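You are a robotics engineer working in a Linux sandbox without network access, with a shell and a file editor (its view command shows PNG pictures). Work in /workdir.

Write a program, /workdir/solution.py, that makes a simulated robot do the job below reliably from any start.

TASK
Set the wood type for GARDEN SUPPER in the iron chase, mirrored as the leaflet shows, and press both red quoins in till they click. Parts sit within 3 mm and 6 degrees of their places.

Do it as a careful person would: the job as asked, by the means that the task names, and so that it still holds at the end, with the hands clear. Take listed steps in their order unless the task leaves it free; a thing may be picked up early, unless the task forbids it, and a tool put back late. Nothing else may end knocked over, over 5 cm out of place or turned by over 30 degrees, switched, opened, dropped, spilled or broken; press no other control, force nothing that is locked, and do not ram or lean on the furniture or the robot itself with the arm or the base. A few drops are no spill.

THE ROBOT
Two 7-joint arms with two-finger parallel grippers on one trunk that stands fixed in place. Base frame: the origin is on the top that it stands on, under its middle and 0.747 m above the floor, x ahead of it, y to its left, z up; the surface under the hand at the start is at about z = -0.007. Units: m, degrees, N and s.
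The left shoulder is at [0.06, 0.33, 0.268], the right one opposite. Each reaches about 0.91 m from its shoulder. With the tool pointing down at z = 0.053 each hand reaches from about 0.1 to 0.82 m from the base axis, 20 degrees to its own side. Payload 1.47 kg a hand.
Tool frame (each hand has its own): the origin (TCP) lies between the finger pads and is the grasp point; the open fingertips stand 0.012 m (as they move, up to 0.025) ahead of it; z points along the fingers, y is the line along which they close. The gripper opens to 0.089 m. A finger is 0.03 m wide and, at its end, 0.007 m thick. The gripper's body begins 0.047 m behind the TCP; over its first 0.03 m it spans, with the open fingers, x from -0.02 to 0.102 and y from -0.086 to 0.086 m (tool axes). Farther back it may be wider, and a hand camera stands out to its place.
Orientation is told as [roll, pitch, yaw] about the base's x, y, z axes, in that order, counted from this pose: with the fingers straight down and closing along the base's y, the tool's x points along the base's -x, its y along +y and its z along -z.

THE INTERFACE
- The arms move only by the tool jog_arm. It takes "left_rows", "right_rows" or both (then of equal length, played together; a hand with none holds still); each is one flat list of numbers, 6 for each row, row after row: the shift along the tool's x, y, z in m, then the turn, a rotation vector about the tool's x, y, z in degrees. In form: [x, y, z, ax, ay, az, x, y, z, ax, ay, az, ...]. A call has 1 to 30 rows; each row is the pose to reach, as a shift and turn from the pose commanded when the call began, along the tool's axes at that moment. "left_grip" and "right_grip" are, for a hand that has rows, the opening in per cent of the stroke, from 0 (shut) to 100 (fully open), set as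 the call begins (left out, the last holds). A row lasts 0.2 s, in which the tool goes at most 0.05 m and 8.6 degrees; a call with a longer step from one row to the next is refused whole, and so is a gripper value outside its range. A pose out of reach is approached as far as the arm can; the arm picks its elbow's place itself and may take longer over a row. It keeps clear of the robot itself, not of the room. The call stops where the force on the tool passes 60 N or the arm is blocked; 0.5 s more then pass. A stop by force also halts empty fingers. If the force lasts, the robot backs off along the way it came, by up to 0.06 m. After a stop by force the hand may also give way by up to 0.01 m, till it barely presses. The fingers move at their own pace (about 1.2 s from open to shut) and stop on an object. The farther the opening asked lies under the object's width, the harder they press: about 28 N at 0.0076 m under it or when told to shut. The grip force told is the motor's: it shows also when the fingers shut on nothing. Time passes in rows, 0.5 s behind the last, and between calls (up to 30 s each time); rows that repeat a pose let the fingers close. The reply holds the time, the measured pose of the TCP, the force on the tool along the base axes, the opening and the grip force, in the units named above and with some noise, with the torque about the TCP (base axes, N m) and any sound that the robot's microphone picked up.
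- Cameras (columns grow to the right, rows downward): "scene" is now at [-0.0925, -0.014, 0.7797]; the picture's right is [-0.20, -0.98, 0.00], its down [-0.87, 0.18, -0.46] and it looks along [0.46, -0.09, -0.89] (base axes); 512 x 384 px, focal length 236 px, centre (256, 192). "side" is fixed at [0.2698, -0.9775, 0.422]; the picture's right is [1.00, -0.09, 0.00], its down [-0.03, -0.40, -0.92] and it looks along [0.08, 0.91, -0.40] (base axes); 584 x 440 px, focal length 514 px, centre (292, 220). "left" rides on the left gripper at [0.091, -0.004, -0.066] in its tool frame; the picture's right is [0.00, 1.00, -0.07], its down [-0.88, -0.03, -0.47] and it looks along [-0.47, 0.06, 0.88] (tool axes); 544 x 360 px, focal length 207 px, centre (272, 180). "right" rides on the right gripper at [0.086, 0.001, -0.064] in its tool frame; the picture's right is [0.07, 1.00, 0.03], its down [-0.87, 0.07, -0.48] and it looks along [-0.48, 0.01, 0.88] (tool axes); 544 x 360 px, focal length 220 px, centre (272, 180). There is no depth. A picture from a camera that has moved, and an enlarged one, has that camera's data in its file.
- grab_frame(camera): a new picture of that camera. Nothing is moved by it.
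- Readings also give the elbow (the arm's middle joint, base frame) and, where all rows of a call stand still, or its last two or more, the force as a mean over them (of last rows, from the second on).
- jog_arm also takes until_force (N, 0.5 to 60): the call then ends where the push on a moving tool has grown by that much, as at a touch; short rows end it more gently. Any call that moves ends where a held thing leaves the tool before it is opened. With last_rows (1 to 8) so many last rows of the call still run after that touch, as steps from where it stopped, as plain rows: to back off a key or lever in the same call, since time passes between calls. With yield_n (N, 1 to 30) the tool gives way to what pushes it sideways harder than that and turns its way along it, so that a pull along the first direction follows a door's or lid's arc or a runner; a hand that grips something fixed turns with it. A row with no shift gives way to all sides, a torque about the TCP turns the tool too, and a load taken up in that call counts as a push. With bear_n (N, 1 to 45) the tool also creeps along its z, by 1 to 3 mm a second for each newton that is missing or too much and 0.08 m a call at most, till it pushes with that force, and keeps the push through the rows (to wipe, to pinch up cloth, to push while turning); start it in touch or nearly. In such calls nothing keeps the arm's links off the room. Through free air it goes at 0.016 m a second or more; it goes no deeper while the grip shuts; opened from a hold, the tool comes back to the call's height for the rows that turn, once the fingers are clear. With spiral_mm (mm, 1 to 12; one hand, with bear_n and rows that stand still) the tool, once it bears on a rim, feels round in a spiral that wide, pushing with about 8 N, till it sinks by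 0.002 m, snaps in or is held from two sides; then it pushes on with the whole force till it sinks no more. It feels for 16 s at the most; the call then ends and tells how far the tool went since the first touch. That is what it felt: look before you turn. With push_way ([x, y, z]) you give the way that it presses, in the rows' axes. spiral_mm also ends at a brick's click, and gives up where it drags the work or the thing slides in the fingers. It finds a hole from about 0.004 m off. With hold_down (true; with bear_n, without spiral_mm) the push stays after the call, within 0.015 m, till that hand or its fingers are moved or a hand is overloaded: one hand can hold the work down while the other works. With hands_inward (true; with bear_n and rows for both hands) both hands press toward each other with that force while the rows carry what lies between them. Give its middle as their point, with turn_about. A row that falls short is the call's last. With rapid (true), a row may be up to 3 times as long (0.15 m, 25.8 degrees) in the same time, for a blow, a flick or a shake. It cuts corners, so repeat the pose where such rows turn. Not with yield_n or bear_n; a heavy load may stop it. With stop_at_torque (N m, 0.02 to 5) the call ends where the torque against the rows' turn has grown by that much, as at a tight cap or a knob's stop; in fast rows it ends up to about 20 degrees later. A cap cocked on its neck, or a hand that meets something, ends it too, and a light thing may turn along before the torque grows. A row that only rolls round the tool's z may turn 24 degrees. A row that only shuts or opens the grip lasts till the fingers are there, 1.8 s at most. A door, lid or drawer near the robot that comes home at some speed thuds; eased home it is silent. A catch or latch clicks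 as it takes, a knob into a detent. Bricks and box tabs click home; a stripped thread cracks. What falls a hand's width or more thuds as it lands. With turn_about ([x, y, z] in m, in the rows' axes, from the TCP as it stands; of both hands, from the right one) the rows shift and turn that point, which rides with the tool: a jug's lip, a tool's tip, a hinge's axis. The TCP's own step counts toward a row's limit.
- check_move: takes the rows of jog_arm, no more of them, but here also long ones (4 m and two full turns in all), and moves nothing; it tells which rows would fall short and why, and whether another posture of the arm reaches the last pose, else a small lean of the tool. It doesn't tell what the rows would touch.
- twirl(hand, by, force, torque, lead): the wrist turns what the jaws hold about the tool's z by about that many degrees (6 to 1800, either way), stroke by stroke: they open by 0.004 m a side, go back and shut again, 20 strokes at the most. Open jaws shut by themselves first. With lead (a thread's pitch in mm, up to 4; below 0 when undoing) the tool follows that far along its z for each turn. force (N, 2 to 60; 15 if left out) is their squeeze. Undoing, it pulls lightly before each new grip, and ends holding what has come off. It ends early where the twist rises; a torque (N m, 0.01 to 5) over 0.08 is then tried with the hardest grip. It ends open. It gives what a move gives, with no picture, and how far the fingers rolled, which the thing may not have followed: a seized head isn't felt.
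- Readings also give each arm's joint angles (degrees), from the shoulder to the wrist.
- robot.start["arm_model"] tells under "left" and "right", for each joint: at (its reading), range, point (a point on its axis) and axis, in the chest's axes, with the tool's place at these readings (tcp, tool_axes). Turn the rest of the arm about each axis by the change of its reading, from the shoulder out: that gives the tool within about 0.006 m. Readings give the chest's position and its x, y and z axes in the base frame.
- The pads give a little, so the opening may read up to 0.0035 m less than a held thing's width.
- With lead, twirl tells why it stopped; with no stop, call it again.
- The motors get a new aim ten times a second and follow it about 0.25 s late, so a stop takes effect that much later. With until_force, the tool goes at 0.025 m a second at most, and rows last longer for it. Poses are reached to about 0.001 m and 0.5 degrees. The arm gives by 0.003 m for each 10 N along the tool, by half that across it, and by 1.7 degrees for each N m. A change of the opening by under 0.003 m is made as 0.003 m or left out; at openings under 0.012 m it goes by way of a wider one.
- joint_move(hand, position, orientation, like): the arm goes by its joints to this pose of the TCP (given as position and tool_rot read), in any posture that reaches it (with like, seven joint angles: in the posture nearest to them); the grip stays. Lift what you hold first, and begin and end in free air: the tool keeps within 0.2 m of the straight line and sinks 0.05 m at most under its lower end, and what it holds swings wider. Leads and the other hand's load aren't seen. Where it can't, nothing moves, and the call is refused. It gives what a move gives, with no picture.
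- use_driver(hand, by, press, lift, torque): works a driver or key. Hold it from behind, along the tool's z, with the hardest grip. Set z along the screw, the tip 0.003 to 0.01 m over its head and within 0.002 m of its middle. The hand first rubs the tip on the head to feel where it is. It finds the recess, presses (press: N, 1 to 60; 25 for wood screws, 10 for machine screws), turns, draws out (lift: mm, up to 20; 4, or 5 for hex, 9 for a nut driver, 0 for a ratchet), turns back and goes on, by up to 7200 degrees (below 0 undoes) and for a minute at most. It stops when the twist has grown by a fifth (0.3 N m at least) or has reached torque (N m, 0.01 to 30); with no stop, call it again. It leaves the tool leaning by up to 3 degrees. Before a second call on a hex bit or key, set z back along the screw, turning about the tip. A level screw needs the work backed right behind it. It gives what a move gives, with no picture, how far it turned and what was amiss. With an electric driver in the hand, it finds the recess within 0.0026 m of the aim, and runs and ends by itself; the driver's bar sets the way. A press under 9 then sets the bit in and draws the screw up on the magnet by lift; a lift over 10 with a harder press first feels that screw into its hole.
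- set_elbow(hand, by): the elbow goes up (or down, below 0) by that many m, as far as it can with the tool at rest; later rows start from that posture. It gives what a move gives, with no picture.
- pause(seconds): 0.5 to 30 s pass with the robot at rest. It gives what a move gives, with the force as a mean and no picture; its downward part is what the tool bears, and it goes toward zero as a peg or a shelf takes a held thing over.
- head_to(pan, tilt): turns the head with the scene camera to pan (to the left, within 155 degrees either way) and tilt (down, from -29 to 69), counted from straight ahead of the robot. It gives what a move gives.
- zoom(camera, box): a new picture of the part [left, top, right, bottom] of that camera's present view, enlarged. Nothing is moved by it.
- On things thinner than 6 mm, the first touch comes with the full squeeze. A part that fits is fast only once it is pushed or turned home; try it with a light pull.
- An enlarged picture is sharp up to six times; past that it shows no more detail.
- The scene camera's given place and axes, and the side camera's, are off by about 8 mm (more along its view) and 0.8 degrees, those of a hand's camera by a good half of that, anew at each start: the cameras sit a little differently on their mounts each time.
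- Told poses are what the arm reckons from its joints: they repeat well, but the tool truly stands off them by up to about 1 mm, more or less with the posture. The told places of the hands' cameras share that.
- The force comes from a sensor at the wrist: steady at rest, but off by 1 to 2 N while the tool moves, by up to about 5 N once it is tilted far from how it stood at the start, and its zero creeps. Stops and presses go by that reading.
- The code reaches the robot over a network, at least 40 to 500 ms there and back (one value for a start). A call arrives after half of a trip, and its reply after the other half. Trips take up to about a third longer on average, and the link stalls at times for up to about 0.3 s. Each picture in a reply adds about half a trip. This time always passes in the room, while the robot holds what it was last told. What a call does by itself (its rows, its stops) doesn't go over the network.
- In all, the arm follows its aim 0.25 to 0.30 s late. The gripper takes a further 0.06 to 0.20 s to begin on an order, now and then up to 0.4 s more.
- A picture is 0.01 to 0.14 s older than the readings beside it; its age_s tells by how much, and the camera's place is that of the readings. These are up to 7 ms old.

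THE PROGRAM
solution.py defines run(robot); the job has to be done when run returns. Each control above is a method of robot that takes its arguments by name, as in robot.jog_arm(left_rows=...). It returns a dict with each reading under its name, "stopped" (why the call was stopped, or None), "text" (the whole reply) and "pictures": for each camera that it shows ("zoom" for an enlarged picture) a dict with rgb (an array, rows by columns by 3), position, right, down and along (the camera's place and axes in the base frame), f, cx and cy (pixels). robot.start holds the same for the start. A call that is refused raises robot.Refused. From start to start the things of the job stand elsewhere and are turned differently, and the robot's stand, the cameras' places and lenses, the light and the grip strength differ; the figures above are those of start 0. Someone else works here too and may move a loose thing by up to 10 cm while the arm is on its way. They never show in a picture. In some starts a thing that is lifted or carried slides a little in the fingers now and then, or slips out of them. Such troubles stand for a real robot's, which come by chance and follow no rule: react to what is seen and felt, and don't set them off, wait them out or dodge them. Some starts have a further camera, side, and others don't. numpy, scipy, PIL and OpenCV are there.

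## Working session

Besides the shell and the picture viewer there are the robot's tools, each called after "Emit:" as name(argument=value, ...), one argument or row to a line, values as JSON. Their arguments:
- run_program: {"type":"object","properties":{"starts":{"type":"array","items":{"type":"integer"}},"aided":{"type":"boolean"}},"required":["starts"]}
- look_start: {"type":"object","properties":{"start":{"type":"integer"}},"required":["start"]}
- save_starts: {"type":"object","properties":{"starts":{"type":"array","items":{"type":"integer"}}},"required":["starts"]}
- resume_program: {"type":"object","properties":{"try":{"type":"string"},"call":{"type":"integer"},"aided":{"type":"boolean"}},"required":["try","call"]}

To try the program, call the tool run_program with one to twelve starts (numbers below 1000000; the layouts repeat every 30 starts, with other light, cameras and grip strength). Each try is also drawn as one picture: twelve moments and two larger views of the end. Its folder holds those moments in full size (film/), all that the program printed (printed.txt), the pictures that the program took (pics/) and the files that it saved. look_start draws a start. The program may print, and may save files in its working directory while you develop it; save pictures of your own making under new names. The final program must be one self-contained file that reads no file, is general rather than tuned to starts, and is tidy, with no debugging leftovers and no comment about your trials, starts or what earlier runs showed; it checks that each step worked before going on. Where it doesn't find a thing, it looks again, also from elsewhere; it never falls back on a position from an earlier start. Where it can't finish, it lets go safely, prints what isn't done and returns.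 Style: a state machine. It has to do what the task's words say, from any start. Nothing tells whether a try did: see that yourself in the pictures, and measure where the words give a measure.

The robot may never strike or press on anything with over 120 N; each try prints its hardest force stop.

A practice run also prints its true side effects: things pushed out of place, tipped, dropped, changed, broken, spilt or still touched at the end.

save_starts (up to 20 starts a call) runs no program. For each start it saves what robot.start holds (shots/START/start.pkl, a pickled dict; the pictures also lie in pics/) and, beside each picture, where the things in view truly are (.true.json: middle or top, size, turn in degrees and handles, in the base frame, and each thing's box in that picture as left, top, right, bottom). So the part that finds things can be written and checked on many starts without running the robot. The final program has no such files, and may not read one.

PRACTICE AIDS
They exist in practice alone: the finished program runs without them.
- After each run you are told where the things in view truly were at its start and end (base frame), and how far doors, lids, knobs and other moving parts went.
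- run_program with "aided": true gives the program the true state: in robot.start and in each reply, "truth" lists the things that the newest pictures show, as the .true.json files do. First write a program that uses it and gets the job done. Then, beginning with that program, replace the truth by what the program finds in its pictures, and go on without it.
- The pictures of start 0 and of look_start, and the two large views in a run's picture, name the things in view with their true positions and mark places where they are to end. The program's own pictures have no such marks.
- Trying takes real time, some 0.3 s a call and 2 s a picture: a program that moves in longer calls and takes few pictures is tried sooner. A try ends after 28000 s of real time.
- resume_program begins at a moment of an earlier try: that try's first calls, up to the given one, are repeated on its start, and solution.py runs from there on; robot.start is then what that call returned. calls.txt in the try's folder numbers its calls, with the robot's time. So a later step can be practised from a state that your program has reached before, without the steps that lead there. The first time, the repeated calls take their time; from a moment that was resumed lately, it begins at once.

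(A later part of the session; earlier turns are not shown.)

```bash
cd /workdir && cat src/f_room.py src/g_plan.py dev/tail.py
```

```text
# ---------------------------------------------------------------- the forme

ROWS = ("GARDEN"[::-1], ["strip"], ["leaf", "daisy", "leaf"], ["strip"], "SUPPER"[::-1], ["strip"], ["quoin"] * 2)


class Slot:
    """A part's place in the chase's frame. `filled` is the pose of the part that sits there."""

    def __init__(self, shape, x, y, row, column):
        self.shape, self.kind = shape, shape.kind
        self.pose = shift(x, y, shape.half[2])
        self.row, self.column = row, column
        self.ends_row = column == len(ROWS[row]) - 1
        self.filled = None
        self.clicked = False
        self.attempts = 0

    def __str__(self):
        return f"{self.kind} (row {self.row + 1}, place {self.column + 1})"

    @property
    def rim(self):
        """Height of the wall or strip that the fingertips have to stay over."""
        beside_wall = self.row == 0 or self.kind == "strip"
        return (WALL_HEIGHT if beside_wall else SIZES["strip"][2] * MM) * self.shape.scale

    def facing(self, pose):
        """A part's pose, told the way round that is nearer to the slot's if both ways are alike."""
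        return pose @ turn(z=180) if self.shape.reversible and pose[0, 0] < 0 else pose


def lay_out(scale):
    """The slots in the order of setting: row by row from the far wall, with the play shared out evenly."""
    rows = [[part_shape(kind, scale) for kind in row] for row in ROWS]
    width, y = INNER * scale
    y_gap = 2 * (y - sum(row[0].half[1] for row in rows)) / (len(rows) + 1)
    slots = []
    for number, row in enumerate(rows):
        x, x_gap = -width, 2 * (width - sum(shape.half[0] for shape in row)) / (len(row) + 1)
        y -= y_gap + 2 * row[0].half[1]
        for column, shape in enumerate(row):
            x += x_gap + 2 * shape.half[0]
            middle = SEAT * (2 * column - 1, 1) * scale if shape.kind == "quoin" else (x - shape.half[0], y + shape.half[1])
            slots.append(Slot(shape, *middle, number, column))
    return slots


# ---------------------------------------------------------------- the work place

CARRY_HEIGHT = 0.048                    # of the lowest point of hand and load, over the table
MAST = Box.between((-0.06, 0, 0), (-0.04, 0, 0.8), 0.04)


class Bench:
    """What is known of the work place, and the ways through it."""

    def __init__(self, arms):
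        self.arms = arms
        self.table = 0.0
        self.fixtures = [MAST] + [Box.between(arm.shoulder * (1, 1, 0), arm.shoulder, 0.058) for arm in arms]
        self.chase, self.chase_shape = None, ChaseShape(1.0)
        self.slots, self.loose = [], []
        self.at_work = list(arms)

    @property
    def scale(self):
        return self.chase_shape.scale

    def contents(self, without=None):
        """The parts that are set, in the chase's frame."""
        return [slot.shape.bounds.moved(slot.filled) for slot in self.slots if slot.filled is not None and slot is not without]

    def forme(self, without=None):
        return [box.moved(self.chase) for box in self.chase_shape.walls + self.contents(without)]

    def things(self, without=None):
        loose = [part.box for part in self.loose if part is not without and part.credible]
        return [self.chase_shape.plate.moved(self.chase)] + self.forme() + loose

    def clearance(self, pose, spheres, boxes):
        """The least distance of spheres that ride with a pose from these boxes and the table."""
        points = apply(pose, spheres[:, :3])
        near = [box.distance(points) for box in boxes if box.distance(pose[:3, 3]) < 0.35]
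        return (np.min(near + [points[:, 2] - self.table], axis=0) - spheres[:, 3]).min()

    def park(self, arm):
        """Takes an arm out to its own side, high up."""
        goal = shift(*arm.shoulder + (0.14, 0.22 * arm.side, 0)) @ turn(z=180) @ DOWN
        if self.chase is None:
            arm.move(placed(arm.aim, (*arm.aim[:2, 3], max(arm.aim[2, 3], 0.25))))
        if self._go(arm, goal, None) and arm in self.at_work:
            self.at_work.remove(arm)

    def park_all(self, but=None):
        for arm in sorted(self.at_work, key=lambda arm: -arm.pose[1, 3] * arm.side):
            if arm is not but:
                self.park(arm)

    def travel(self, arm, goal, load=None):
        """Takes the tool to a pose over all that lies on the table. `load` is the box that it holds."""
        self.park_all(but=arm)
        self.at_work = [other for other in self.arms if other is arm or other in self.at_work]
        return self._go(arm, goal, load)

    def _go(self, arm, goal, load):
        joints = arm.solve(goal)
        if joints is None:
            return False
        spheres = hand_spheres(arm.opening)
        if load:
            spheres = np.vstack([spheres, np.c_[load.corners(), np.zeros(8)]])
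        hub = arm.shoulder + (0.27, -0.2 * arm.side, -0.15)
        for route in self._routes(arm, goal, arm.winding(joints), hub):
            if self._passable(arm, route, spheres):
                return self._follow(arm, route, goal, spheres)
        route = self._sweep(arm, arm.aim, placed(arm.aim, hub + (0, 0, 0.1)), 0)
        if self._passable(arm, route, spheres) and not self._follow(arm, route, route[-1], spheres):
            return False
        above = self._raised(goal @ shift(z=-0.04), spheres, 0.11)
        return arm.swing(above, joints) and self._follow(arm, [above], goal, spheres)

    def _routes(self, arm, goal, winding, hub):
        yield self._sweep(arm, arm.aim, goal, winding)
        stops = [arm.aim, placed(arm.aim, hub), placed(goal, hub), goal]
        yield [pose for leg in zip(stops, stops[1:], (0, winding, 0)) for pose in self._sweep(arm, *leg)]

    @staticmethod
    def _sweep(arm, start, end, winding):
        """Poses on a way that turns by about `winding` and keeps off the arm's own base."""
        leans = [Rotation.align_vectors([pose[:3, 2]], [(0, 0, -1)])[0].as_rotvec(degrees=True) for pose in (start, end)]
        yaws = [yaw_of(turn(*-lean) @ pose @ DOWN) for lean, pose in zip(leans, (start, end))]
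        yaws[1] = yaws[0] + winding + wrap(yaws[1] - yaws[0] - winding)
        ends = [pose[:3, 3] - arm.shoulder for pose in (start, end)]
        ends = [np.r_[out, min(0.27, norm(out[:2])), lean, yaw] for out, lean, yaw in zip(ends, leans, yaws)]
        count = int(min(7, max(apart(start, end) / 0.08, abs(yaws[1] - yaws[0]) / 40))) + 2
        poses = []
        for x, y, z, least, *lean, yaw in np.linspace(*ends, count):
            stretch = max(1, least / np.hypot(x, y))
            poses.append(shift(*arm.shoulder + (x * stretch, y * stretch, z)) @ turn(*lean) @ turn(z=yaw) @ DOWN)
        return poses

    def _raised(self, pose, spheres, height=CARRY_HEIGHT):
        return shift(z=max(0, height - self.clearance(pose, spheres, []))) @ pose

    def _passable(self, arm, route, spheres):
        route = [self._raised(pose, spheres) for pose in route]
        gaps = [self.clearance(between(a, b, part), spheres, self.fixtures)
                for a, b in zip(route, route[1:]) for part in (0, 0.33, 0.67, 1)]
        return min(gaps) > min(0.02, gaps[0], gaps[-1]) - 0.005 and arm.reaches(*route)

    def _follow(self, arm, route, goal, spheres):
        if arm.move(*(self._raised(pose, spheres) for pose in route), goal, goal):
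            return False
        if norm(arm.pose[:3, 3] - goal[:3, 3]) > 5 * MM or angle_between(arm.pose, goal) > 3:
            arm.aim = arm.pose
            return False
        arm.settle()
        return True

    def viewpoints(self, arms, points, eye, like):
        """Arms and tool poses that put the hand's camera at the eye, or near it, with these points in view."""
        turns = [turn(z=yaw) @ turn(y=lean) @ DOWN for yaw in range(0, 360, 30) for lean in (0, -25, 30)]
        inward = unit(np.array([0.33, 0.0, eye[2] + 0.1]) - eye)
        for retreat, arm in itertools.product((0, 0.04, 0.08, 0.13), arms):
            first = arm.aim if like is None else like
            for pose in [first] + sorted(turns, key=lambda pose: angle_between(first, pose) + 400 * (1 + pose[2, 2])):
                pose = placed(pose, eye + inward * retreat - pose[:3, :3] @ arm.camera.on_carrier[:3, 3])
                spheres = hand_spheres(arm.opening)
                if (arm.camera.preview(pose).shows(points).all() and self.clearance(pose, spheres, []) > 0.04
                        and self.clearance(pose, spheres, self.fixtures) > 0.025 and arm.solve(pose) is not None):
                    yield arm, pose

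    def look(self, arms, subject, way, margin, like=None):
        """A close-up of a box with that margin round it, by a hand camera that stands that way off it; or None."""
        for arm, pose in itertools.islice(self.viewpoints(arms, subject.corners(), subject.pose[:3, 3] + way, like), 4):
            if self.travel(arm, pose):
                rim = grid((-margin, margin), (-margin, margin), [0]) @ levelled(pose)[:3, :3].T
                return arm.camera.close_up((subject.corners()[:, None] + rim).reshape(-1, 3))
        return None

    def arms_for(self, point):
        """The arms, the handier one for that place first."""
        return sorted(self.arms, key=lambda arm: norm(point - arm.shoulder) - 0.1 * (arm in self.at_work))


# ---------------------------------------------------------------- choosing a grasp

class Grasp:
    """A way to take a part.

    `pose` is the part's pose, `grip` the tool's pose in the part's frame and `width` the size between the pads.
    With `rest`, the part can't be set from this grasp and is first put down elsewhere, turned that way up.
    """

    def __init__(self, part, pose, frame, along, height, lean=0, rest=None):
        self.part, self.shape, self.pose, self.rest = part, part.shape, pose, rest
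        box = part.shape.bounds.reframed(frame)
        self.width = 2 * box.half[1]
        self.grip = (box.pose @ shift(along, 0, height - box.half[2]) @ turn(y=lean) @ DOWN
                     @ shift(z=-tip_length(self.width)))
        self.cost = abs(lean) / 40
        self.arm = self.opening = None

    @property
    def tool(self):
        return self.pose @ self.grip

    @property
    def load(self):
        """The held part, in the tool frame."""
        return self.shape.bounds.moved(inv(self.grip))


def setting_grasps(part, slot):
    """Grasps from above that leave the fingers clear of all else in the chase."""
    half = part.shape.half
    if part.kind == "strip":
        quarter, height, spots = 0, 2 * half[2] - 6 * MM, (0, 12, -12, 24, -24)
    elif part.kind == "quoin":
        quarter, height, spots = 90, slot.rim + 1.8 * MM, (0, 3, -3)
    else:
        least = max(0, (FINGER_HALF_WIDTH - half[0]) / MM + 3)
        quarter, height, spots = 0, slot.rim + 1.3 * MM, (least, least + 3) + (10, -8) * (part.kind == "leaf")
    for pose in [part.pose, part.pose @ turn(z=180)][:1 + part.shape.reversible]:
        for (rank, spot), side in itertools.product(enumerate(spots), (1, -1)):
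            grasp = Grasp(part, pose, turn(z=quarter + 90 - 90 * side), side * spot * MM, height)
            grasp.cost += 0.15 * rank
            yield grasp


def moving_grasps(part):
    """Grasps for putting a part down elsewhere; one that lies on another face is turned toward upright."""
    for frame, lean, roll in itertools.product(resting_frames(part.pose), range(-30, 61, 15), (0, 90, -90)):
        half, up = part.shape.bounds.reframed(frame).half, frame[2, 2]
        rest = turn(y=roll) @ inv(frame)
        if half[1] > 0.035 or not -30 <= lean + roll <= 60 or (roll and rest[2, 2] < up + 0.5):
            continue
        lowest = [3 * MM + FINGER_HALF_WIDTH * abs(np.sin(np.radians(angle))) for angle in (lean, lean + roll)]
        if roll:
            spots = [(np.sign(roll) * (half[0] - max(lowest[1], half[0] - 6 * MM)), max(lowest[0], half[2] - 6 * MM))]
        else:
            spots = [(k * max(half[0] - 12 * MM, 9 * MM), max(lowest[0], 0.8 * half[2])) for k in (0, 1, -1)]
        for rank, (along, height) in enumerate(spots):
            grasp = Grasp(part, part.pose, frame, along, height, lean, rest)
            grasp.cost += 0.3 * (rank > 0) + 5 * (1 - rest[2, 2])
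            yield grasp


def reach_cost(bench, arm, pose):
    """How awkward a tool pose is for an arm; None if it is out of reach."""
    joints = arm.solve(pose) if norm(pose[:3, 3] - arm.shoulder) < 0.8 else None
    if joints is None:
        return None
    points = arm.chain(joints)[1]
    forearm = np.linspace(points[4], points[3], 6)
    gap = min(box.distance(forearm).min() for box in bench.fixtures) - 0.05
    if gap < 0:
        return None
    return (max(0, 1 - arm.slack(joints) / 12) + max(0, 1 - gap / 0.05) + 2 * norm(pose[:2, 3] - arm.shoulder[:2])
            + 0.25 * (arm not in bench.at_work))


def feasible_grasps(bench, part, grasps, slot, failed):
    """Those of the grasps that are clear and in reach, each with its arm and opening; the best first."""
    things, found = bench.things(without=part), []
    for grasp in grasps:
        tool, rooms = grasp.tool, []
        for gap in (7 * MM, 4.5 * MM, 2.5 * MM):
            spheres = hand_spheres(grasp.width + 2 * gap)
            rooms.append((min(gap, bench.clearance(tool, spheres, things + bench.fixtures)), gap))
        room, gap = max(rooms)
        if room < 0.8 * MM:
            continue
        spheres = hand_spheres(grasp.width + 2 * gap)
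        body_room = bench.clearance(tool, spheres[spheres[:, 3] > 0], bench.fixtures)
        cost = grasp.cost + 2 * max(0, 1 - room / (5 * MM)) + 2 * max(0, 1 - body_room / 0.03)
        poses = [tool, tool @ shift(z=-0.05)] + [bench.chase @ slot.pose @ grasp.grip] * (grasp.rest is None)
        for arm in bench.arms:
            costs = list(itertools.takewhile(lambda c: c is not None, (reach_cost(bench, arm, pose) for pose in poses)))
            if len(costs) == len(poses):
                option = copy.copy(grasp)
                option.arm, option.opening = arm, grasp.width + 2 * gap
                option.cost = cost + max(costs) + 3 * sum(
                    one is arm and apart(pose, tool) < 0.02 and angle_between(pose, tool) < 10 for one, pose in failed)
                found.append(option)
    return sorted(found, key=lambda grasp: grasp.cost)


def choose_grasp(bench, part, slot, failed):
    """The grasp that brings a part nearer to its slot, or None."""
    if part.upright:
        direct = feasible_grasps(bench, part, setting_grasps(part, slot), slot, failed)
        if direct and direct[0].cost < 5:
            return direct[0]
    return next(iter(feasible_grasps(bench, part, moving_grasps(part), slot, failed)), None)


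def resting_places(bench, grasp, overview):
    """Poses on free, even ground where a held part can be put down; the best first."""
    spots = grid(np.arange(0.18, 0.5, 0.02), np.arange(-0.44, 0.45, 0.02), [bench.table])
    spots[bench.chase_shape.bounds.moved(bench.chase).distance(spots) < 5 * MM, 2] = bench.chase[2, 3]
    boxes = bench.things()[1:] + bench.fixtures
    room = np.min([box.distance(spots + (0, 0, 8 * MM)) for box in boxes], axis=0) - norm(grasp.shape.half[:2])
    patch = grid(*[np.linspace(-1, 1, 7) * (grasp.shape.half.max() + 5 * MM)] * 2, [0])
    uneven = np.array([np.ptp(woodness(overview.colours(spot + patch), 1.0)) for spot in spots])
    costs = (3 * np.maximum(0, 1 - room / 0.05) + 3 * np.maximum(0, uneven - 0.2)
             + 2 * abs(norm(spots[:, :2] - grasp.arm.shoulder[:2]) - 0.38) + norm(spots - grasp.arm.pose[:3, 3]))
    spheres = hand_spheres(grasp.width + 10 * MM)
    for spot in spots[np.argsort(costs)[:40]]:
        options = []
        for yaw in range(0, 360, 30):
            rest = turn(z=yaw) @ grasp.rest
            pose = shift(*spot - (0, 0, apply(rest, grasp.shape.bounds.corners())[:, 2].min())) @ rest
            tool = pose @ grasp.grip
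            clear = bench.clearance(tool, spheres[spheres[:, 3] > 0], boxes) > 8 * MM
            cost = reach_cost(bench, grasp.arm, tool) if clear else None
            if cost is not None:
                options.append((cost + angle_between(tool, grasp.arm.pose) / 200, yaw, pose))
        if options:
            yield min(options)[2]


# ================================================================ development tracing (not in the final program)
import time, pickle, traceback, functools
np.set_printoptions(precision=1, suppress=True, linewidth=200)
J = None; NCALL = [0]; TRUTH = []
def P(*a): print('%d|%.0f' % (NCALL[0], J.link.readings['clock'] if J else 0), *a)
def tk(t):
    k = t['name'].replace('letter ', '').replace(' block', '').replace('spacing ', ''); return k.upper() if len(k) == 1 else k
def desc(p):
    if p is None: return 'None'
    s = '%s %.2f %s yaw%.0f tilt%.0f%s' % (p.kind, p.score, (p.pose[:3, 3] * 1e3).round().astype(int), yaw_of(p.pose), np.degrees(np.arccos(np.clip(p.pose[2, 2], -1, 1))), '' if p.faced else ' UNFACED')
    T = [t for t in J.link.readings.get('truth') or [] if tk(t) == p.kind and norm(np.array(t['centre']) - p.pose[:3, 3]) < .03]
    if T: s += ' err%s y%.0f T%d' % ((p.box.pose[:3, 3] - T[0]['centre']) * 1e3, wrap(2 * (yaw_of(p.pose) - T[0]['yaw'])) / 2 if p.shape.reversible else wrap(yaw_of(p.pose) - T[0]['yaw']), T[0]['tilt'])
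    return s
def hook(cls, name, after, before=None):
    f = getattr(cls, name)
    @functools.wraps(f)
    def g(self, *a, **k):
        b = before(self, *a) if before else None
        r = f(self, *a, **k); after(self, r, b, *a, **k); return r
    setattr(cls, name, g)
def _call(s, r, b, control, **k):
    NCALL[0] += 1
    if r.get('stopped') and 'as much as was asked' not in r['stopped']: P('  STOP', control, r['stopped'][:150])
    for l in r['text'].splitlines():
        if l.startswith('heard'): P('  HEARD', l)
        if 'short' in l: P('  SHORT', control, l[:170])
hook(Link, 'call', _call)
def _view(s, v, b, pic):
    v.id = NCALL[0]
    META[v.id] = dict(mount=v.mount, screens=[(x.pose, x.half) for x in v.screens], pic={k: x for k, x in pic.items() if k != 'rgb'})
    cv2.imwrite('v%04d.png' % v.id, np.asarray(pic['rgb'])[:, :, ::-1])
META = {}
hook(Camera, '_view', _view)
def ch(s): return '%s %.2f' % (s.bench.chase[:3, 3] * 1e3, yaw_of(s.bench.chase))
def F(s): return s.bench.chase[:3, :3].T @ s.grasp.arm.force
hook(Job, 'calibrate_hand', lambda s, r, b, a: P('cal', a.name, round(r, 4), ch(s)))
hook(Job, 'survey', lambda s, r, b: P('survey', '; '.join('%s %.2f (%.0f,%.0f)%s' % (p.kind, p.score, *p.pose[:2, 3] * 1e3, '' if p.upright else 'L') for p in s.bench.loose), 'leaflet', (s.bench.fixtures[-1].pose @ shift(-s.bench.fixtures[-1].half[0], 0, s.bench.fixtures[-1].half[2]))[:3, 3] * 1e3))
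hook(Job, 'look_closely', lambda s, r, b, e: P('LOOK', s.slot, '->', desc(r)))
hook(Job, 'look_around', lambda s, r, b, p: P('  around', np.array(p) * 1e3, [desc(x)[:24] for x in r]))
hook(Job, 'look_for_tumbled', lambda s, r, b, sh, p: P('  tumbled', np.array(p) * 1e3, desc(r)))
hook(Job, 'pick', lambda s, r, b: P('  pick', s.grasp.arm.name, 'cost %.1f lean %.0f open %.1f w %.1f/%.1f' % (s.grasp.cost, np.degrees(np.arccos(min(1, -s.grasp.tool[2, 2]))), (s.grasp.opening - s.grasp.width) * 500, s.grasp.arm.opening * 1e3, s.grasp.width * 1e3), '->', r.__name__))
hook(Job, 'measure_grip', lambda s, r, b: P('  grip', r, 'score %.2f' % max(FITS[b[1]:]), len(FITS) - b[1], (inv(s.grasp.grip) - inv(b[0]))[:3, 3] * 1e3, rotvec(inv(s.grasp.grip) @ b[0]), 'tip %.1f' % (s.fingertips()[:, 2].min() * 1e3)), lambda s: (s.grasp.grip, len(FITS)))
hook(Job, 'track_chase', lambda s, r, b, a: P('  chase', r, ch(s), 'share %.2f' % SHARES[-1]))
hook(Job, 'lower', lambda s, r, b, *a, **k: (not r or s.link.readings['stopped']) and P('  lower', r, np.array(a) * 1e3, s.held_offset() * 1e3, F(s)))
hook(Job, 'slide_left', lambda s, r, b, *a, **k: P('  slide', r is not None, s.held_offset() * 1e3, F(s)))
hook(Job, 'leave_part', lambda *a: None, lambda s: P('  leave', s.held_offset() * 1e3, F(s)))
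hook(Job, 'sits', lambda s, r, b, slot, v, w: P('  sits', slot.kind, r, '%.2f' % LAST[0].score, (inv(s.bench.chase) @ LAST[0].pose - slot.pose)[:3, 3] * 1e3, rotvec(inv(s.bench.chase) @ LAST[0].pose)))
MOVES = []
hook(Arm, 'move', lambda s, r, b, *a, **k: MOVES.append((s.pose, s.force, bool(r))))
hook(Job, 'push', lambda s, r, b, sl: P('  push', r, *['%s%s%s' % (apply(inv(s.bench.chase), m[0][:3, 3])[1:] * 1e3 - (1e3 * (sl[0].pose[1, 3] - sl[0].shape.half[1]), 24.4), (s.bench.chase[:3, :3].T @ m[1])[1:], '*' * m[2]) for m in MOVES[-4:-1]], round(s.grasp.arm.opening * 1e3, 1)))
hook(Bench, '_go', lambda s, r, b, arm, goal, load: r or P('  NOGO', arm.name, goal[:3, 3] * 1e3, arm.joints, arm.solve(goal)))
hook(Arm, 'swing', lambda s, r, b, p, q: P('  swing', r, b, q), lambda s, *a: s.joints)
for n in ('put_aside', 'recover', 'back_out', 'make_room', 'press_quoin', 'review'):
    hook(Job, n, lambda *a: None, lambda s, n=n: P('  ' + n.upper()))
FITS = []; LAST = [None]; SHARES = []
_fp = fit_part; _fe = fit_edges
def fit_part(*a, **k):
    r = _fp(*a, **k); FITS.append(r.score); LAST[0] = r; return r
def fit_edges(*a, **k):
    r = _fe(*a, **k); SHARES.append(r[1]); return r
def run(robot):
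    global J
    t0 = time.time(); J = Job(robot)
    f = Link.call
    def limited(s, *a, **k):
        if NCALL[0] > LIMIT: raise RuntimeError('call limit')
        return f(s, *a, **k)
    Link.call = limited
    try: J.run()
    except Exception: print(traceback.format_exc()[-1500:])
    finally:
        b = J.bench
        pickle.dump(dict(views=META, chase=b.chase, scale=b.scale, table=b.table), open('meta.pkl', 'wb'))
        print('real %.0f cpu %.0f' % (time.time() - t0, time.process_time()), 'set', sum(s.filled is not None for s in b.slots))
        print(' ' * 3000)
LIMIT = 1500
```

```bash
cd /workdir && ls runs/016_start0 | head -30; ls runs/016_start0/film; head -c 3500 runs/016_start0/printed.txt; sed -n 300,325p runs/016_start0/calls.txt | cut -c1-220
```

```text
calls.txt
film
film.png
meta.pkl
pics
printed.txt
solution.py
v0001.png
v0002.png
v0010.png
v0011.png
v0012.png
v0015.png
v0018.png
v0021.png
v0024.png
v0027.png
v0030.png
v0035.png
v0038.png
v0041.png
v0044.png
v0047.png
v0050.png
v0053.png
v0054.png
v0055.png
v0056.png
v0057.png
v0058.png
00_0s.png
01_20s.png
02_56s.png
03_85s.png
04_111s.png
05_148s.png
06_200s.png
07_256s.png
08_321s.png
09_399s.png
10_521s.png
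11_642s.png
30|48 cal left 1.0474 [336.9 -84.8   3. ] -89.43
50|82 cal right 1.0461 [337.  -85.1   2.7] -89.55
70|90 survey quoin 1.00 (377,-517); strip 1.00 (437,-371); strip 0.97 (314,-391); strip 0.92 (355,-339); P 0.88 (529,-386); P 0.87 (397,178); R 0.86 (256,49); N 0.85 (193,-163); quoin 0.85 (384,-211)L; E 0.85 (498,8); R 0.85 (433,284); daisy 0.84 (166,-216); A 0.84 (492,-172); leaf 0.83 (334,326); U 0.83 (110,78); E 0.82 (396,234); D 0.82 (415,-444); G 0.82 (148,-79); leaf 0.80 (493,-40); S 0.80 (475,81); strip 0.65 (605,199) leaflet [571.7 -88.3  -6.7]
76|167 LOOK N (row 1, place 1) -> N 0.85 [ 194 -163    4] yaw-107 tilt0 err[0.8 0.1 0.6] y-0 T0
87|193   pick left cost 1.3 lean 0 open 7.0 w 88.7/31.4 -> inspect
98|215   around [ 193.8 -162.9    4.4] ['daisy 0.83 [ 167 -215   ', 'N 0.83 [ 188 -105   -3] ', 'R 0.80 [255  48   6] yaw', 'G 0.79 [144 -77   2] yaw', 'strip 0.71 [ 307 -385   ']
103|232   SHORT check_move right hand would fall short: row 6, 7, 8, 9 (row 6: joint 2, 7 at its end (1 is at the shoulder); short by 0.004 m and 97.0 degrees; another posture of the arm reaches th
104|232   SHORT check_move right hand would fall short: row 10, 11, 12, 13 (row 10: joint 2, 7 at its end (1 is at the shoulder); short by 0.001 m and 122.0 degrees; another posture of the arm reac
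107|243   swing True [ 136.8  -93.7  -54.2  135.1  -65.4  117.3 -143.1] [ 18.8 -14.1  40.  150.9  13.9  40.8 137.4]
109|244 LOOK N (row 1, place 1) -> N 0.86 [ 187 -108    5] yaw-107 tilt0 err[ 0.4 -0.1  1. ] y-1 T0
116|262   pick right cost 0.9 lean 0 open 7.0 w 31.3/31.4 -> carry
119|265   grip True score 0.79 45 [-0.1  0.   0.9] [0.  0.5 0.1] tip 12.6
120|265   chase True [337.  -84.9   2.8] -89.57 share 0.92
122|274   slide True [ 0.1 -1.8  0.1] [0.6 0.7 0. ]
123|275   leave [ 0.1 -1.8  0.1] [0.3 0.6 0. ]
127|280   sits N True 0.81 [ 0.3 -1.7  0. ] [ 0.   0.  -0.6]
133|287 LOOK E (row 1, place 2) -> E 0.88 [500   9   4] yaw87 tilt0
140|304   pick right cost 1.1 lean 0 open 7.0 w 31.3/31.4 -> carry
141|304   SHORT check_move right hand would fall short: row 6 (row 6: the arm would meet the robot's body; short by 0.007 m and 88.0 degrees; another posture of the arm reaches the last pose)
142|304   SHORT check_move right hand would fall short: row 10, 11, 12, 13 (row 10: the arm would meet the robot's body; short by 0.0 m and 76.0 degrees; another posture of the arm reaches the last
145|313   swing True [ 72.  -30.3 -31.7 142.7 -16.9  64.8 144.5] [ -1.    9.2  40.  136.6  -9.9  36.7 -43.8]
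147|315   grip True score 0.77 45 [ 0.8  0.2 -0.5] [ 0.2  0.6 -0.1] tip 11.2
148|315   chase True [336.8 -85.    2.9] -89.56 share 0.95
150|324   slide True [-1.1 -2.   0.8] [0.8 0.4 0.1]
151|325   leave [-1.1 -2.   0.8] [0.6 0.4 0. ]
155|331   sits E True 0.78 [-0.5 -2.   0. ] [ 0.   0.  -0.4]
161|339 LOOK D (row 1, place 3) -> D 0.90 [ 414 -443    9] yaw-99 tilt0 err[ 0.  -0.2 -0.4] y0 T0
168|352   pick right cost 1.0 lean 0 open 7.0 w 31.3/31.4 -> carry
171|356   grip True score 0.80 28 [-0.4  0.2 -0.1] [-0.3  0.3 -0.1] tip 11.5
172|356   chase True [336.9 -84.9   2.7] -89.55 share 0.98
174|364   slide True [-0.6 -1.7  0.6] [0.9 0.2 0.5]
175|366   leave [-0.6 -1.7  0.6] [0.8 0.3 0.4]
179|372   sits D True 0.83 [-0.8 -1.9  0. ] [0.  0.  0.3]
187|385 LOOK R (row 1, place 4) -> R 0.88 [430 283  11] yaw149 tilt0
194|399   pick left cost 1.1 lean 0 open 7.0 w 31.6/31.4 -> carry
197|405   grip True score 0.78 45 [-0.2  0.1 -0.1] [-0.2  0.7 -0.9] tip 11.5
198|405   chase True [337.  300 589.8 s jog_arm
301 590.1 s check_move
302 591.8 s jog_arm
303 594.3 s jog_arm
304 596.7 s jog_arm
305 600.0 s jog_arm
306 603.0 s jog_arm
307 605.2 s jog_arm
308 605.6 s check_move
309 607.3 s jog_arm
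310 609.9 s jog_arm
311 612.2 s jog_arm
312 615.5 s jog_arm
313 618.3 s jog_arm
314 620.6 s jog_arm
315 621.0 s check_move
316 622.7 s jog_arm
317 625.2 s jog_arm
318 627.5 s jog_arm
319 630.9 s jog_arm
320 634.0 s jog_arm
321 636.1 s jog_arm
322 636.5 s check_move
323 641.5 s jog_arm
```

View /workdir/runs/016_start0/film.png

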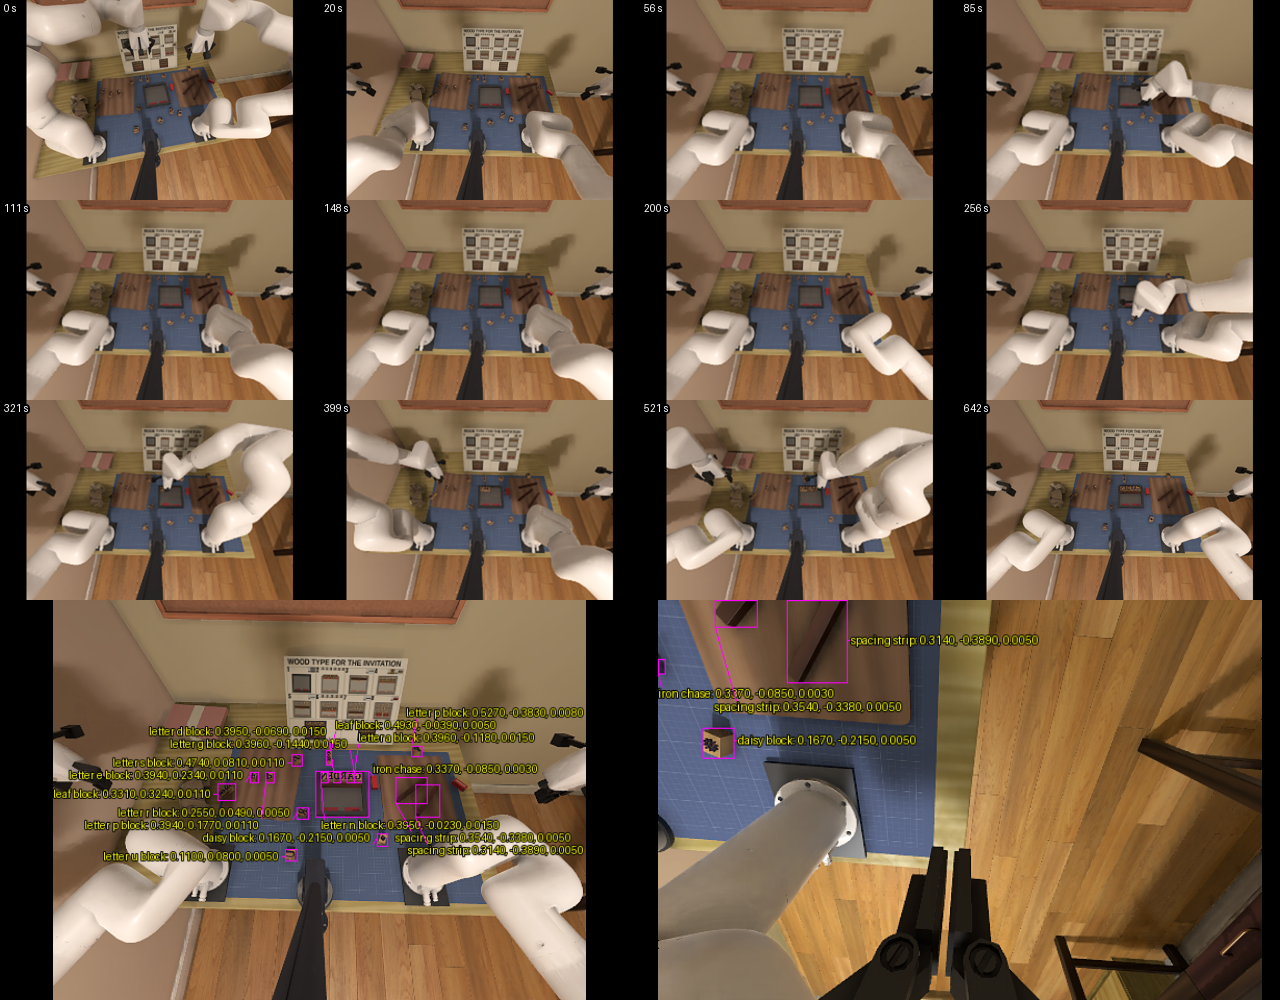

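```bash
cd /workdir && cat src/b_shapes.py
```

```text
# ---------------------------------------------------------------- the shapes of the job, at nominal size

INNER = np.array([71.0, 71.15]) * MM    # half sizes of the chase's opening
WALL = 14 * MM
WALL_HEIGHT = 10 * MM                   # over the chase's floor
FLOOR = 9 * MM                          # the chase's floor over the table
SEAT = np.array([35.0, -61.8]) * MM     # middle of the right-hand red seat
SEAT_HALF = np.array([25.0, 8.0]) * MM
RELIEF = 2.4 * MM                       # height of a glyph over its block
STRIPE_HALF = np.array([18.0, 2.55]) * MM   # the bright stripe on top of a quoin
LEAFLET_LEAN = 30                       # degrees back from upright

LETTER_WIDTHS = {"G": 24.0, "A": 25.0, "R": 23.0, "D": 23.5, "E": 20.0, "N": 24.5, "S": 22.2, "U": 26.0, "P": 24.4}
SIZES = {**{letter: (width, 30.0, 20.9) for letter, width in LETTER_WIDTHS.items()},
         "leaf": (55.0, 20.0, 20.9), "daisy": (30.0, 20.0, 20.9),
         "strip": (140.0, 14.0, 12.0), "quoin": (50.0, 18.3, 21.0)}

# Outlines of the mirrored glyphs, seen from above, in tenths of a millimetre; holes follow a semicolon.
GLYPHS = {
    "G": "17,-134 31,-131 50,-124 70,-110 92,-81 103,-53 107,-27 108,18 105,43 95,73 85,92 70,110 50,123 "
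         "37,129 5,136 -37,133 -64,126 -81,117 -82,114 -82,53 -80,51 -63,51 -60,86 -48,95 -31,102 -16,105 "
         "0,105 18,100 30,92 42,73 49,49 53,3 50,-47 43,-69 36,-83 21,-100 3,-108 -23,-106 -36,-102 -37,-38 "
         "-36,-36 -24,-35 -12,-30 -11,-8 -102,-7 -108,-9 -107,-30 -89,-36 -88,-118 -57,-128 -15,-135",
    "A": "-15,-135 -16,-111 -37,-106 -21,-50 -18,-48 47,-48 53,-50 66,-96 66,-106 64,-108 45,-111 43,-129 "
         "44,-135 103,-135 112,-134 113,-112 97,-106 94,-101 28,124 24,135 -23,135 -27,127 -96,-106 -113,-112 "
         "-113,-132 -111,-135; -11,-16 -1,23 13,66 18,68 23,59 43,-14 32,-17 -9,-19",
    "R": "-38,-135 11,-28 13,-26 22,-25 30,-25 30,-103 27,-107 7,-112 6,-135 93,-135 101,-134 100,-111 82,-107"
         " 80,-104 80,86 80,106 102,112 102,135 -7,135 -38,126 -56,112 -67,92 -71,67 -71,44 -65,15 -55,-2 "
         "-39,-17 -39,-21 -81,-106 -102,-111 -102,-135; -12,12 -18,22 -23,53 -20,85 -15,96 -6,102 6,105 27,105"
         " 30,100 30,8 27,6 9,5 -3,7",
    "D": "-39,-130 -11,-135 104,-134 104,-110 81,-107 78,-73 79,102 80,106 105,111 105,129 103,135 -5,135 "
         "-37,130 -59,119 -72,109 -85,93 -94,77 -103,43 -105,-7 -104,-34 -98,-61 -89,-86 -73,-109 -63,-118; "
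         "-23,-98 -34,-85 -43,-66 -47,-30 -47,23 -44,48 -36,76 -24,93 -11,99 9,105 23,105 25,100 24,-95 "
         "23,-101 18,-104 -9,-103",
    "E": "67,-135 86,-135 88,-121 86,-111 72,-108 65,-99 64,-45 65,103 68,107 84,110 88,113 88,123 85,135 "
         "-76,135 -77,63 -74,58 -58,58 -51,98 -49,100 -30,103 9,103 13,101 14,22 12,18 -16,17 -29,21 -31,43 "
         "-34,46 -52,47 -51,37 -51,-33 -50,-42 -43,-45 -32,-43 -29,-18 -26,-14 -1,-13 13,-14 14,-100 11,-105 "
         "-40,-105 -62,-101 -63,-98 -69,-55 -73,-53 -88,-54 -86,-108 -85,-135",
    "N": "-62,-135 -58,-132 47,47 54,53 56,47 58,-102 57,-107 30,-111 31,-134 38,-135 109,-135 110,-113 "
         "106,-110 96,-110 86,-108 84,-82 85,103 87,107 110,111 110,126 109,135 35,135 -47,-5 -56,-13 -58,-1 "
         "-58,105 -55,107 -31,111 -30,133 -32,135 -110,135 -108,111 -88,107 -85,102 -85,-105 -83,-135",
    "S": "-8,-135 22,-135 58,-131 94,-122 97,-119 98,-47 95,-43 71,-44 63,-87 51,-96 28,-104 -3,-106 -24,-102 "
         "-38,-93 -45,-77 -45,-57 -36,-45 -13,-32 29,-19 57,-6 77,8 90,28 96,50 95,80 91,94 82,107 69,120 "
         "40,132 22,135 -34,135 -78,127 -81,125 -81,60 -79,57 -54,59 -46,95 -32,102 -19,106 5,107 21,105 34,99"
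         " 43,87 44,75 40,64 33,56 12,45 -19,37 -52,24 -73,10 -84,-2 -93,-16 -98,-35 -98,-66 -93,-86 -83,-103 "
         "-73,-114 -59,-122 -38,-130",
    "U": "-39,-129 -18,-134 17,-134 45,-125 64,-113 73,-103 83,-87 91,-58 91,103 94,107 116,111 117,128 "
         "115,134 21,134 3,133 4,112 30,107 32,103 32,-46 29,-66 21,-83 7,-95 -10,-99 -33,-97 -48,-88 -59,-73 "
         "-63,-55 -64,105 -61,107 -34,111 -34,132 -40,134 -117,134 -117,111 -95,107 -92,103 -91,-61 -83,-92 "
         "-61,-119",
    "P": "104,-135 107,-132 106,-112 83,-107 79,-104 78,1 80,106 83,108 108,110 109,130 107,135 -16,135 "
         "-41,132 -60,127 -81,117 -95,105 -105,87 -109,65 -108,30 -102,8 -96,-1 -77,-18 -55,-28 -32,-33 9,-33 "
         "12,-35 13,-104 8,-107 -26,-111 -28,-132 -25,-135; -27,5 -37,18 -42,40 -41,76 -36,89 -26,99 -11,105 "
         "9,105 11,103 13,71 13,2 9,-2 -13,-1",
    "leaf": "-246,-79 -234,-77 -211,-62 -187,-35 -174,-6 -136,-7 -134,-10 -161,-43 -171,-64 -171,-74 -168,-78 "
            "-163,-79 -153,-76 -135,-65 -116,-46 -103,-26 -95,-7 -80,-6 -60,-7 -53,-9 -79,-41 -91,-61 -92,-75 "
            "-86,-79 -78,-78 -61,-70 -40,-50 -24,-28 -15,-6 13,-6 15,-7 29,-36 49,-59 69,-75 86,-80 92,-73 90,-59"
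            " 79,-40 53,-9 60,-7 83,-6 95,-7 109,-37 134,-64 151,-76 164,-79 169,-77 172,-71 169,-58 160,-42 "
            "132,-8 141,-6 170,-6 175,-7 186,-33 207,-59 228,-75 246,-80 252,-73 249,-58 238,-39 210,-7 246,-5 "
            "248,-3 248,4 245,6 215,7 212,9 241,42 250,62 251,74 246,79 234,77 211,62 187,35 174,6 136,7 134,10 "
            "161,43 171,64 171,74 168,78 163,79 153,76 135,65 116,46 103,26 95,7 80,6 60,7 53,9 79,41 91,61 92,75"
            " 86,79 78,78 61,70 40,50 24,28 15,6 -13,6 -15,7 -29,36 -49,59 -69,75 -86,80 -92,73 -90,59 -79,40 "
            "-53,9 -60,7 -83,6 -95,7 -109,37 -134,64 -151,76 -164,79 -169,77 -172,71 -169,58 -160,42 -132,8 "
            "-141,6 -170,6 -175,7 -186,33 -207,59 -228,75 -246,80 -252,73 -249,58 -238,39 -210,7 -246,5 -248,3 "
            "-248,-4 -245,-6 -215,-7 -212,-9 -241,-42 -250,-62 -251,-74",
    "daisy": "-21,-85 -13,-78 0,-53 13,-78 22,-86 31,-85 36,-72 31,-43 58,-56 70,-56 75,-49 70,-35 49,-16 75,-13 "
             "85,-8 90,-2 89,5 78,13 49,16 70,35 75,49 70,56 58,56 31,43 35,71 33,81 28,86 21,85 13,78 0,53 -13,78"
             " -22,86 -31,85 -36,72 -31,43 -58,56 -70,56 -75,49 -70,35 -49,16 -75,13 -85,8 -90,2 -89,-5 -78,-13 "
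             "-49,-16 -70,-35 -75,-49 -70,-56 -58,-56 -31,-43 -35,-71 -33,-82 -28,-86",
}

PLAIN, INK, FLANK, RED = range(4)  # what lies on the left of an edge: anything, a glyph's top, its side, red paint


def line_points(start, end, spacing, inset=0.0, tone=PLAIN):
    """Points along an edge, with its direction and tone at each."""
    start, end = np.asarray(start, float), np.asarray(end, float)
    length = norm(end - start) - 2 * inset
    count = max(1, round(length / spacing))
    way = unit(end - start)
    points = start + way * (inset + (np.arange(count)[:, None] + 0.5) * length / count)
    return points, np.tile(way, (count, 1)), np.full(count, tone)


def rectangle(middle, half, z):
    """The sides of a level rectangle, anticlockwise from the near one."""
    corners = [(*(np.asarray(middle) + half * sign), z) for sign in ((-1, -1), (1, -1), (1, 1), (-1, 1))]
    return [(np.array(corners[i]), np.array(corners[(i + 1) % 4])) for i in range(4)]


def join_lines(lines):
    """An outline: points, directions, tones and the number of the edge that each point is on."""
    numbers = [np.full(len(line[0]), i) for i, line in enumerate(lines)]
    return [np.concatenate(column) for column in (*zip(*lines), numbers)]


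class ChaseShape:
    """The chase. Origin: the middle of its floor; x to the reader's right, y away from the red seats."""

    def __init__(self, scale):
        self.scale = scale
        self.inner, self.outer = INNER * scale, (INNER + WALL) * scale
        self.height, self.floor = WALL_HEIGHT * scale, FLOOR * scale
        (ix, iy), (ox, oy) = self.inner, self.outer
        self.bounds = Box.between((-ox, -oy, -self.floor), (ox, oy, self.height))
        self.plate = Box.between((-ox, -oy, -self.floor), (ox, oy, 0))
        self.walls = [Box.between((*low, -self.floor), (*high, self.height)) for low, high in (
            ((-ox, -oy), (-ix, oy)), ((ix, -oy), (ox, oy)), ((-ox, -oy), (ox, -iy)), ((-ox, iy), (ox, oy)))]

    def outline(self, eye, coarse):
        """Edges seen from the eye; the coarse ones are the seats and the rim of the bright floor."""
        sides = []
        for sign in (-1, 1):
            sides += rectangle(SEAT * (sign, 1) * self.scale, SEAT_HALF * self.scale, 0)[1:]
        for foot, top in zip(rectangle((0, 0), self.inner, 0), rectangle((0, 0), self.inner, self.height)):
            wall_seen = np.cross(foot[1] - foot[0], eye - foot[0])[2] > 0
            sides += [foot] * int(wall_seen) + [top] * int(not (wall_seen and coarse))
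        if not coarse:
            sides += rectangle((0, 0), self.outer, self.height)
        outline = join_lines([line_points(a, b, 3 * MM, 1.5 * MM) for a, b in sides])
        hidden = np.any([wall.grown(-0.05 * MM).hides(outline[0], eye) for wall in self.walls], axis=0)
        return [column[~hidden] for column in outline]


class PartShape:
    """A block, strip or quoin. Origin: the middle of its body; the axes are the chase's once it is set."""

    def __init__(self, kind, scale):
        self.kind, self.scale = kind, scale
        self.half = np.array(SIZES[kind]) * scale * MM / 2
        self.radius = {"quoin": 1.8, "strip": 0.4}.get(kind, 0.8) * MM
        self.relief = RELIEF * scale * (kind in GLYPHS)
        self.bounds = Box.between(-self.half, self.half + (0, 0, self.relief))
        self.reversible = kind not in LETTER_WIDTHS
        if kind in GLYPHS:
            self._build_glyph()

    def _build_glyph(self):
        loops = [np.array([pair.split(",") for pair in loop.split()], int) for loop in GLYPHS[self.kind].split(";")]
        self.ink_map = cv2.fillPoly(np.zeros((601, 601), np.uint8), [(loop + 300).astype(np.int32) for loop in loops], 1)
        lines = []
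        for loop in loops:
            corners = np.c_[loop * self.scale * MM / 10, np.zeros(len(loop))]
            sides = [line_points(a, b, 0.8 * MM, tone=INK) for a, b in zip(corners, np.roll(corners, -1, axis=0))]
            lines.append(join_lines(sides)[:3])
        self.glyph = join_lines(lines)

    def inked(self, points):
        cells = np.clip(np.round(points[..., :2] * 10 / (self.scale * MM)) + 300, 0, 600).astype(int)
        return self.ink_map[cells[..., 1], cells[..., 0]] > 0

    def face_seen(self, points, slopes):
        """Whether rays through points over the glyph, with these slopes, meet the glyph, or the wood round it."""
        ink = np.any([self.inked(points[..., :2] + slopes * self.relief * k) for k in (0, 0.33, 0.67, 1)], axis=0)
        wood = (abs(points[..., :2] + slopes * self.relief) < self.half[:2] - 0.3 * MM).all(axis=-1)
        return ink, wood & ~ink

    def outline(self, eye, coarse):
        """Edges seen from the eye; of a block that shows its face, the coarse ones are the glyph's."""
        lines = self.body_lines(eye)
        from_above = unit(eye - (0, 0, self.half[2]))[2] > 0.25
        if self.kind == "quoin" and from_above and not coarse:
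            stripe = rectangle((0, 0), STRIPE_HALF * self.scale, self.half[2])
            lines += [line_points(b, a, 1.5 * MM, 0.5 * MM, RED) for a, b in stripe]
        body = join_lines(lines)
        if not (self.relief and from_above):
            return body
        glyph = self._glyph_outline(eye)
        if coarse:
            return glyph
        slopes = (body[0] - eye)[:, :2] / (eye - body[0])[:, 2:]
        over = body[0][:, :2] - slopes * (self.half[2] + self.relief - body[0][:, 2:])
        free = ~self.face_seen(over, slopes)[0]
        body[3] += glyph[3].max() + 1
        return [np.concatenate([a, b[free]]) for a, b in zip(glyph, body)]

    def body_lines(self, eye):
        lines = []
        for k, a, b in itertools.product(range(3), (-1, 1), (-1, 1)):
            axis, one, other = np.roll(np.eye(3), -k, axis=0) * [[1], [a], [b]]
            faces_seen = sum(eye @ face > self.half @ abs(face) for face in (one, other))
            if faces_seen == 0 or (faces_seen == 2 and self.kind != "strip"):
                continue
            middle, out = (one + other) * (self.half - self.radius), unit(one + other)
            if faces_seen == 1:
                axis = axis * np.sign(np.cross(axis, eye - middle) @ out)
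                out = unit(np.cross(axis, eye - middle))
            middle, reach = middle + out * self.radius, axis * self.half[k]
            lines.append(line_points(middle - reach, middle + reach, np.clip(self.half[k] / 10, 1.2 * MM, 3 * MM),
                                     self.radius + 0.7 * MM, RED if self.kind == "quoin" else PLAIN))
        return lines

    def _glyph_outline(self, eye):
        points, ways, tones, numbers = self.glyph
        slopes = (points - eye)[:, :2] / (eye[2] - self.half[2])
        out = ways[:, 1::-1] * (1, -1)
        at_foot = (out * slopes).sum(axis=1) < 0
        beside = points[:, :2] + out * 0.5 * MM - slopes * self.relief * at_foot[:, None]
        clear = self.face_seen(beside, slopes)[1]
        points = np.c_[points[:, :2], self.half[2] + self.relief * ~at_foot]
        return [column[clear] for column in (points, ways, np.where(at_foot, FLANK, tones), numbers)]


class LeafletShape:
    """The leaflet, about A3 in size. Origin: the middle of its foot; x up the face, z toward the reader."""

    half = np.array([0.1485, 0.21, 0.0])
    bounds = Box.between((0, -half[1], -0.06), (2 * half[0], half[1], 0))

    def outline(self, eye, coarse):
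        return join_lines([line_points(a, b, 10 * MM) for a, b in rectangle((self.half[0], 0), self.half[:2], 0)])


class Silhouette:
    """The outline of a part's body alone."""

    def __init__(self, shape):
        self.shape = shape

    def outline(self, eye, coarse):
        return join_lines(self.shape.body_lines(eye))


@lru_cache(maxsize=None)
def part_shape(kind, scale):
    return PartShape(kind, scale)
```

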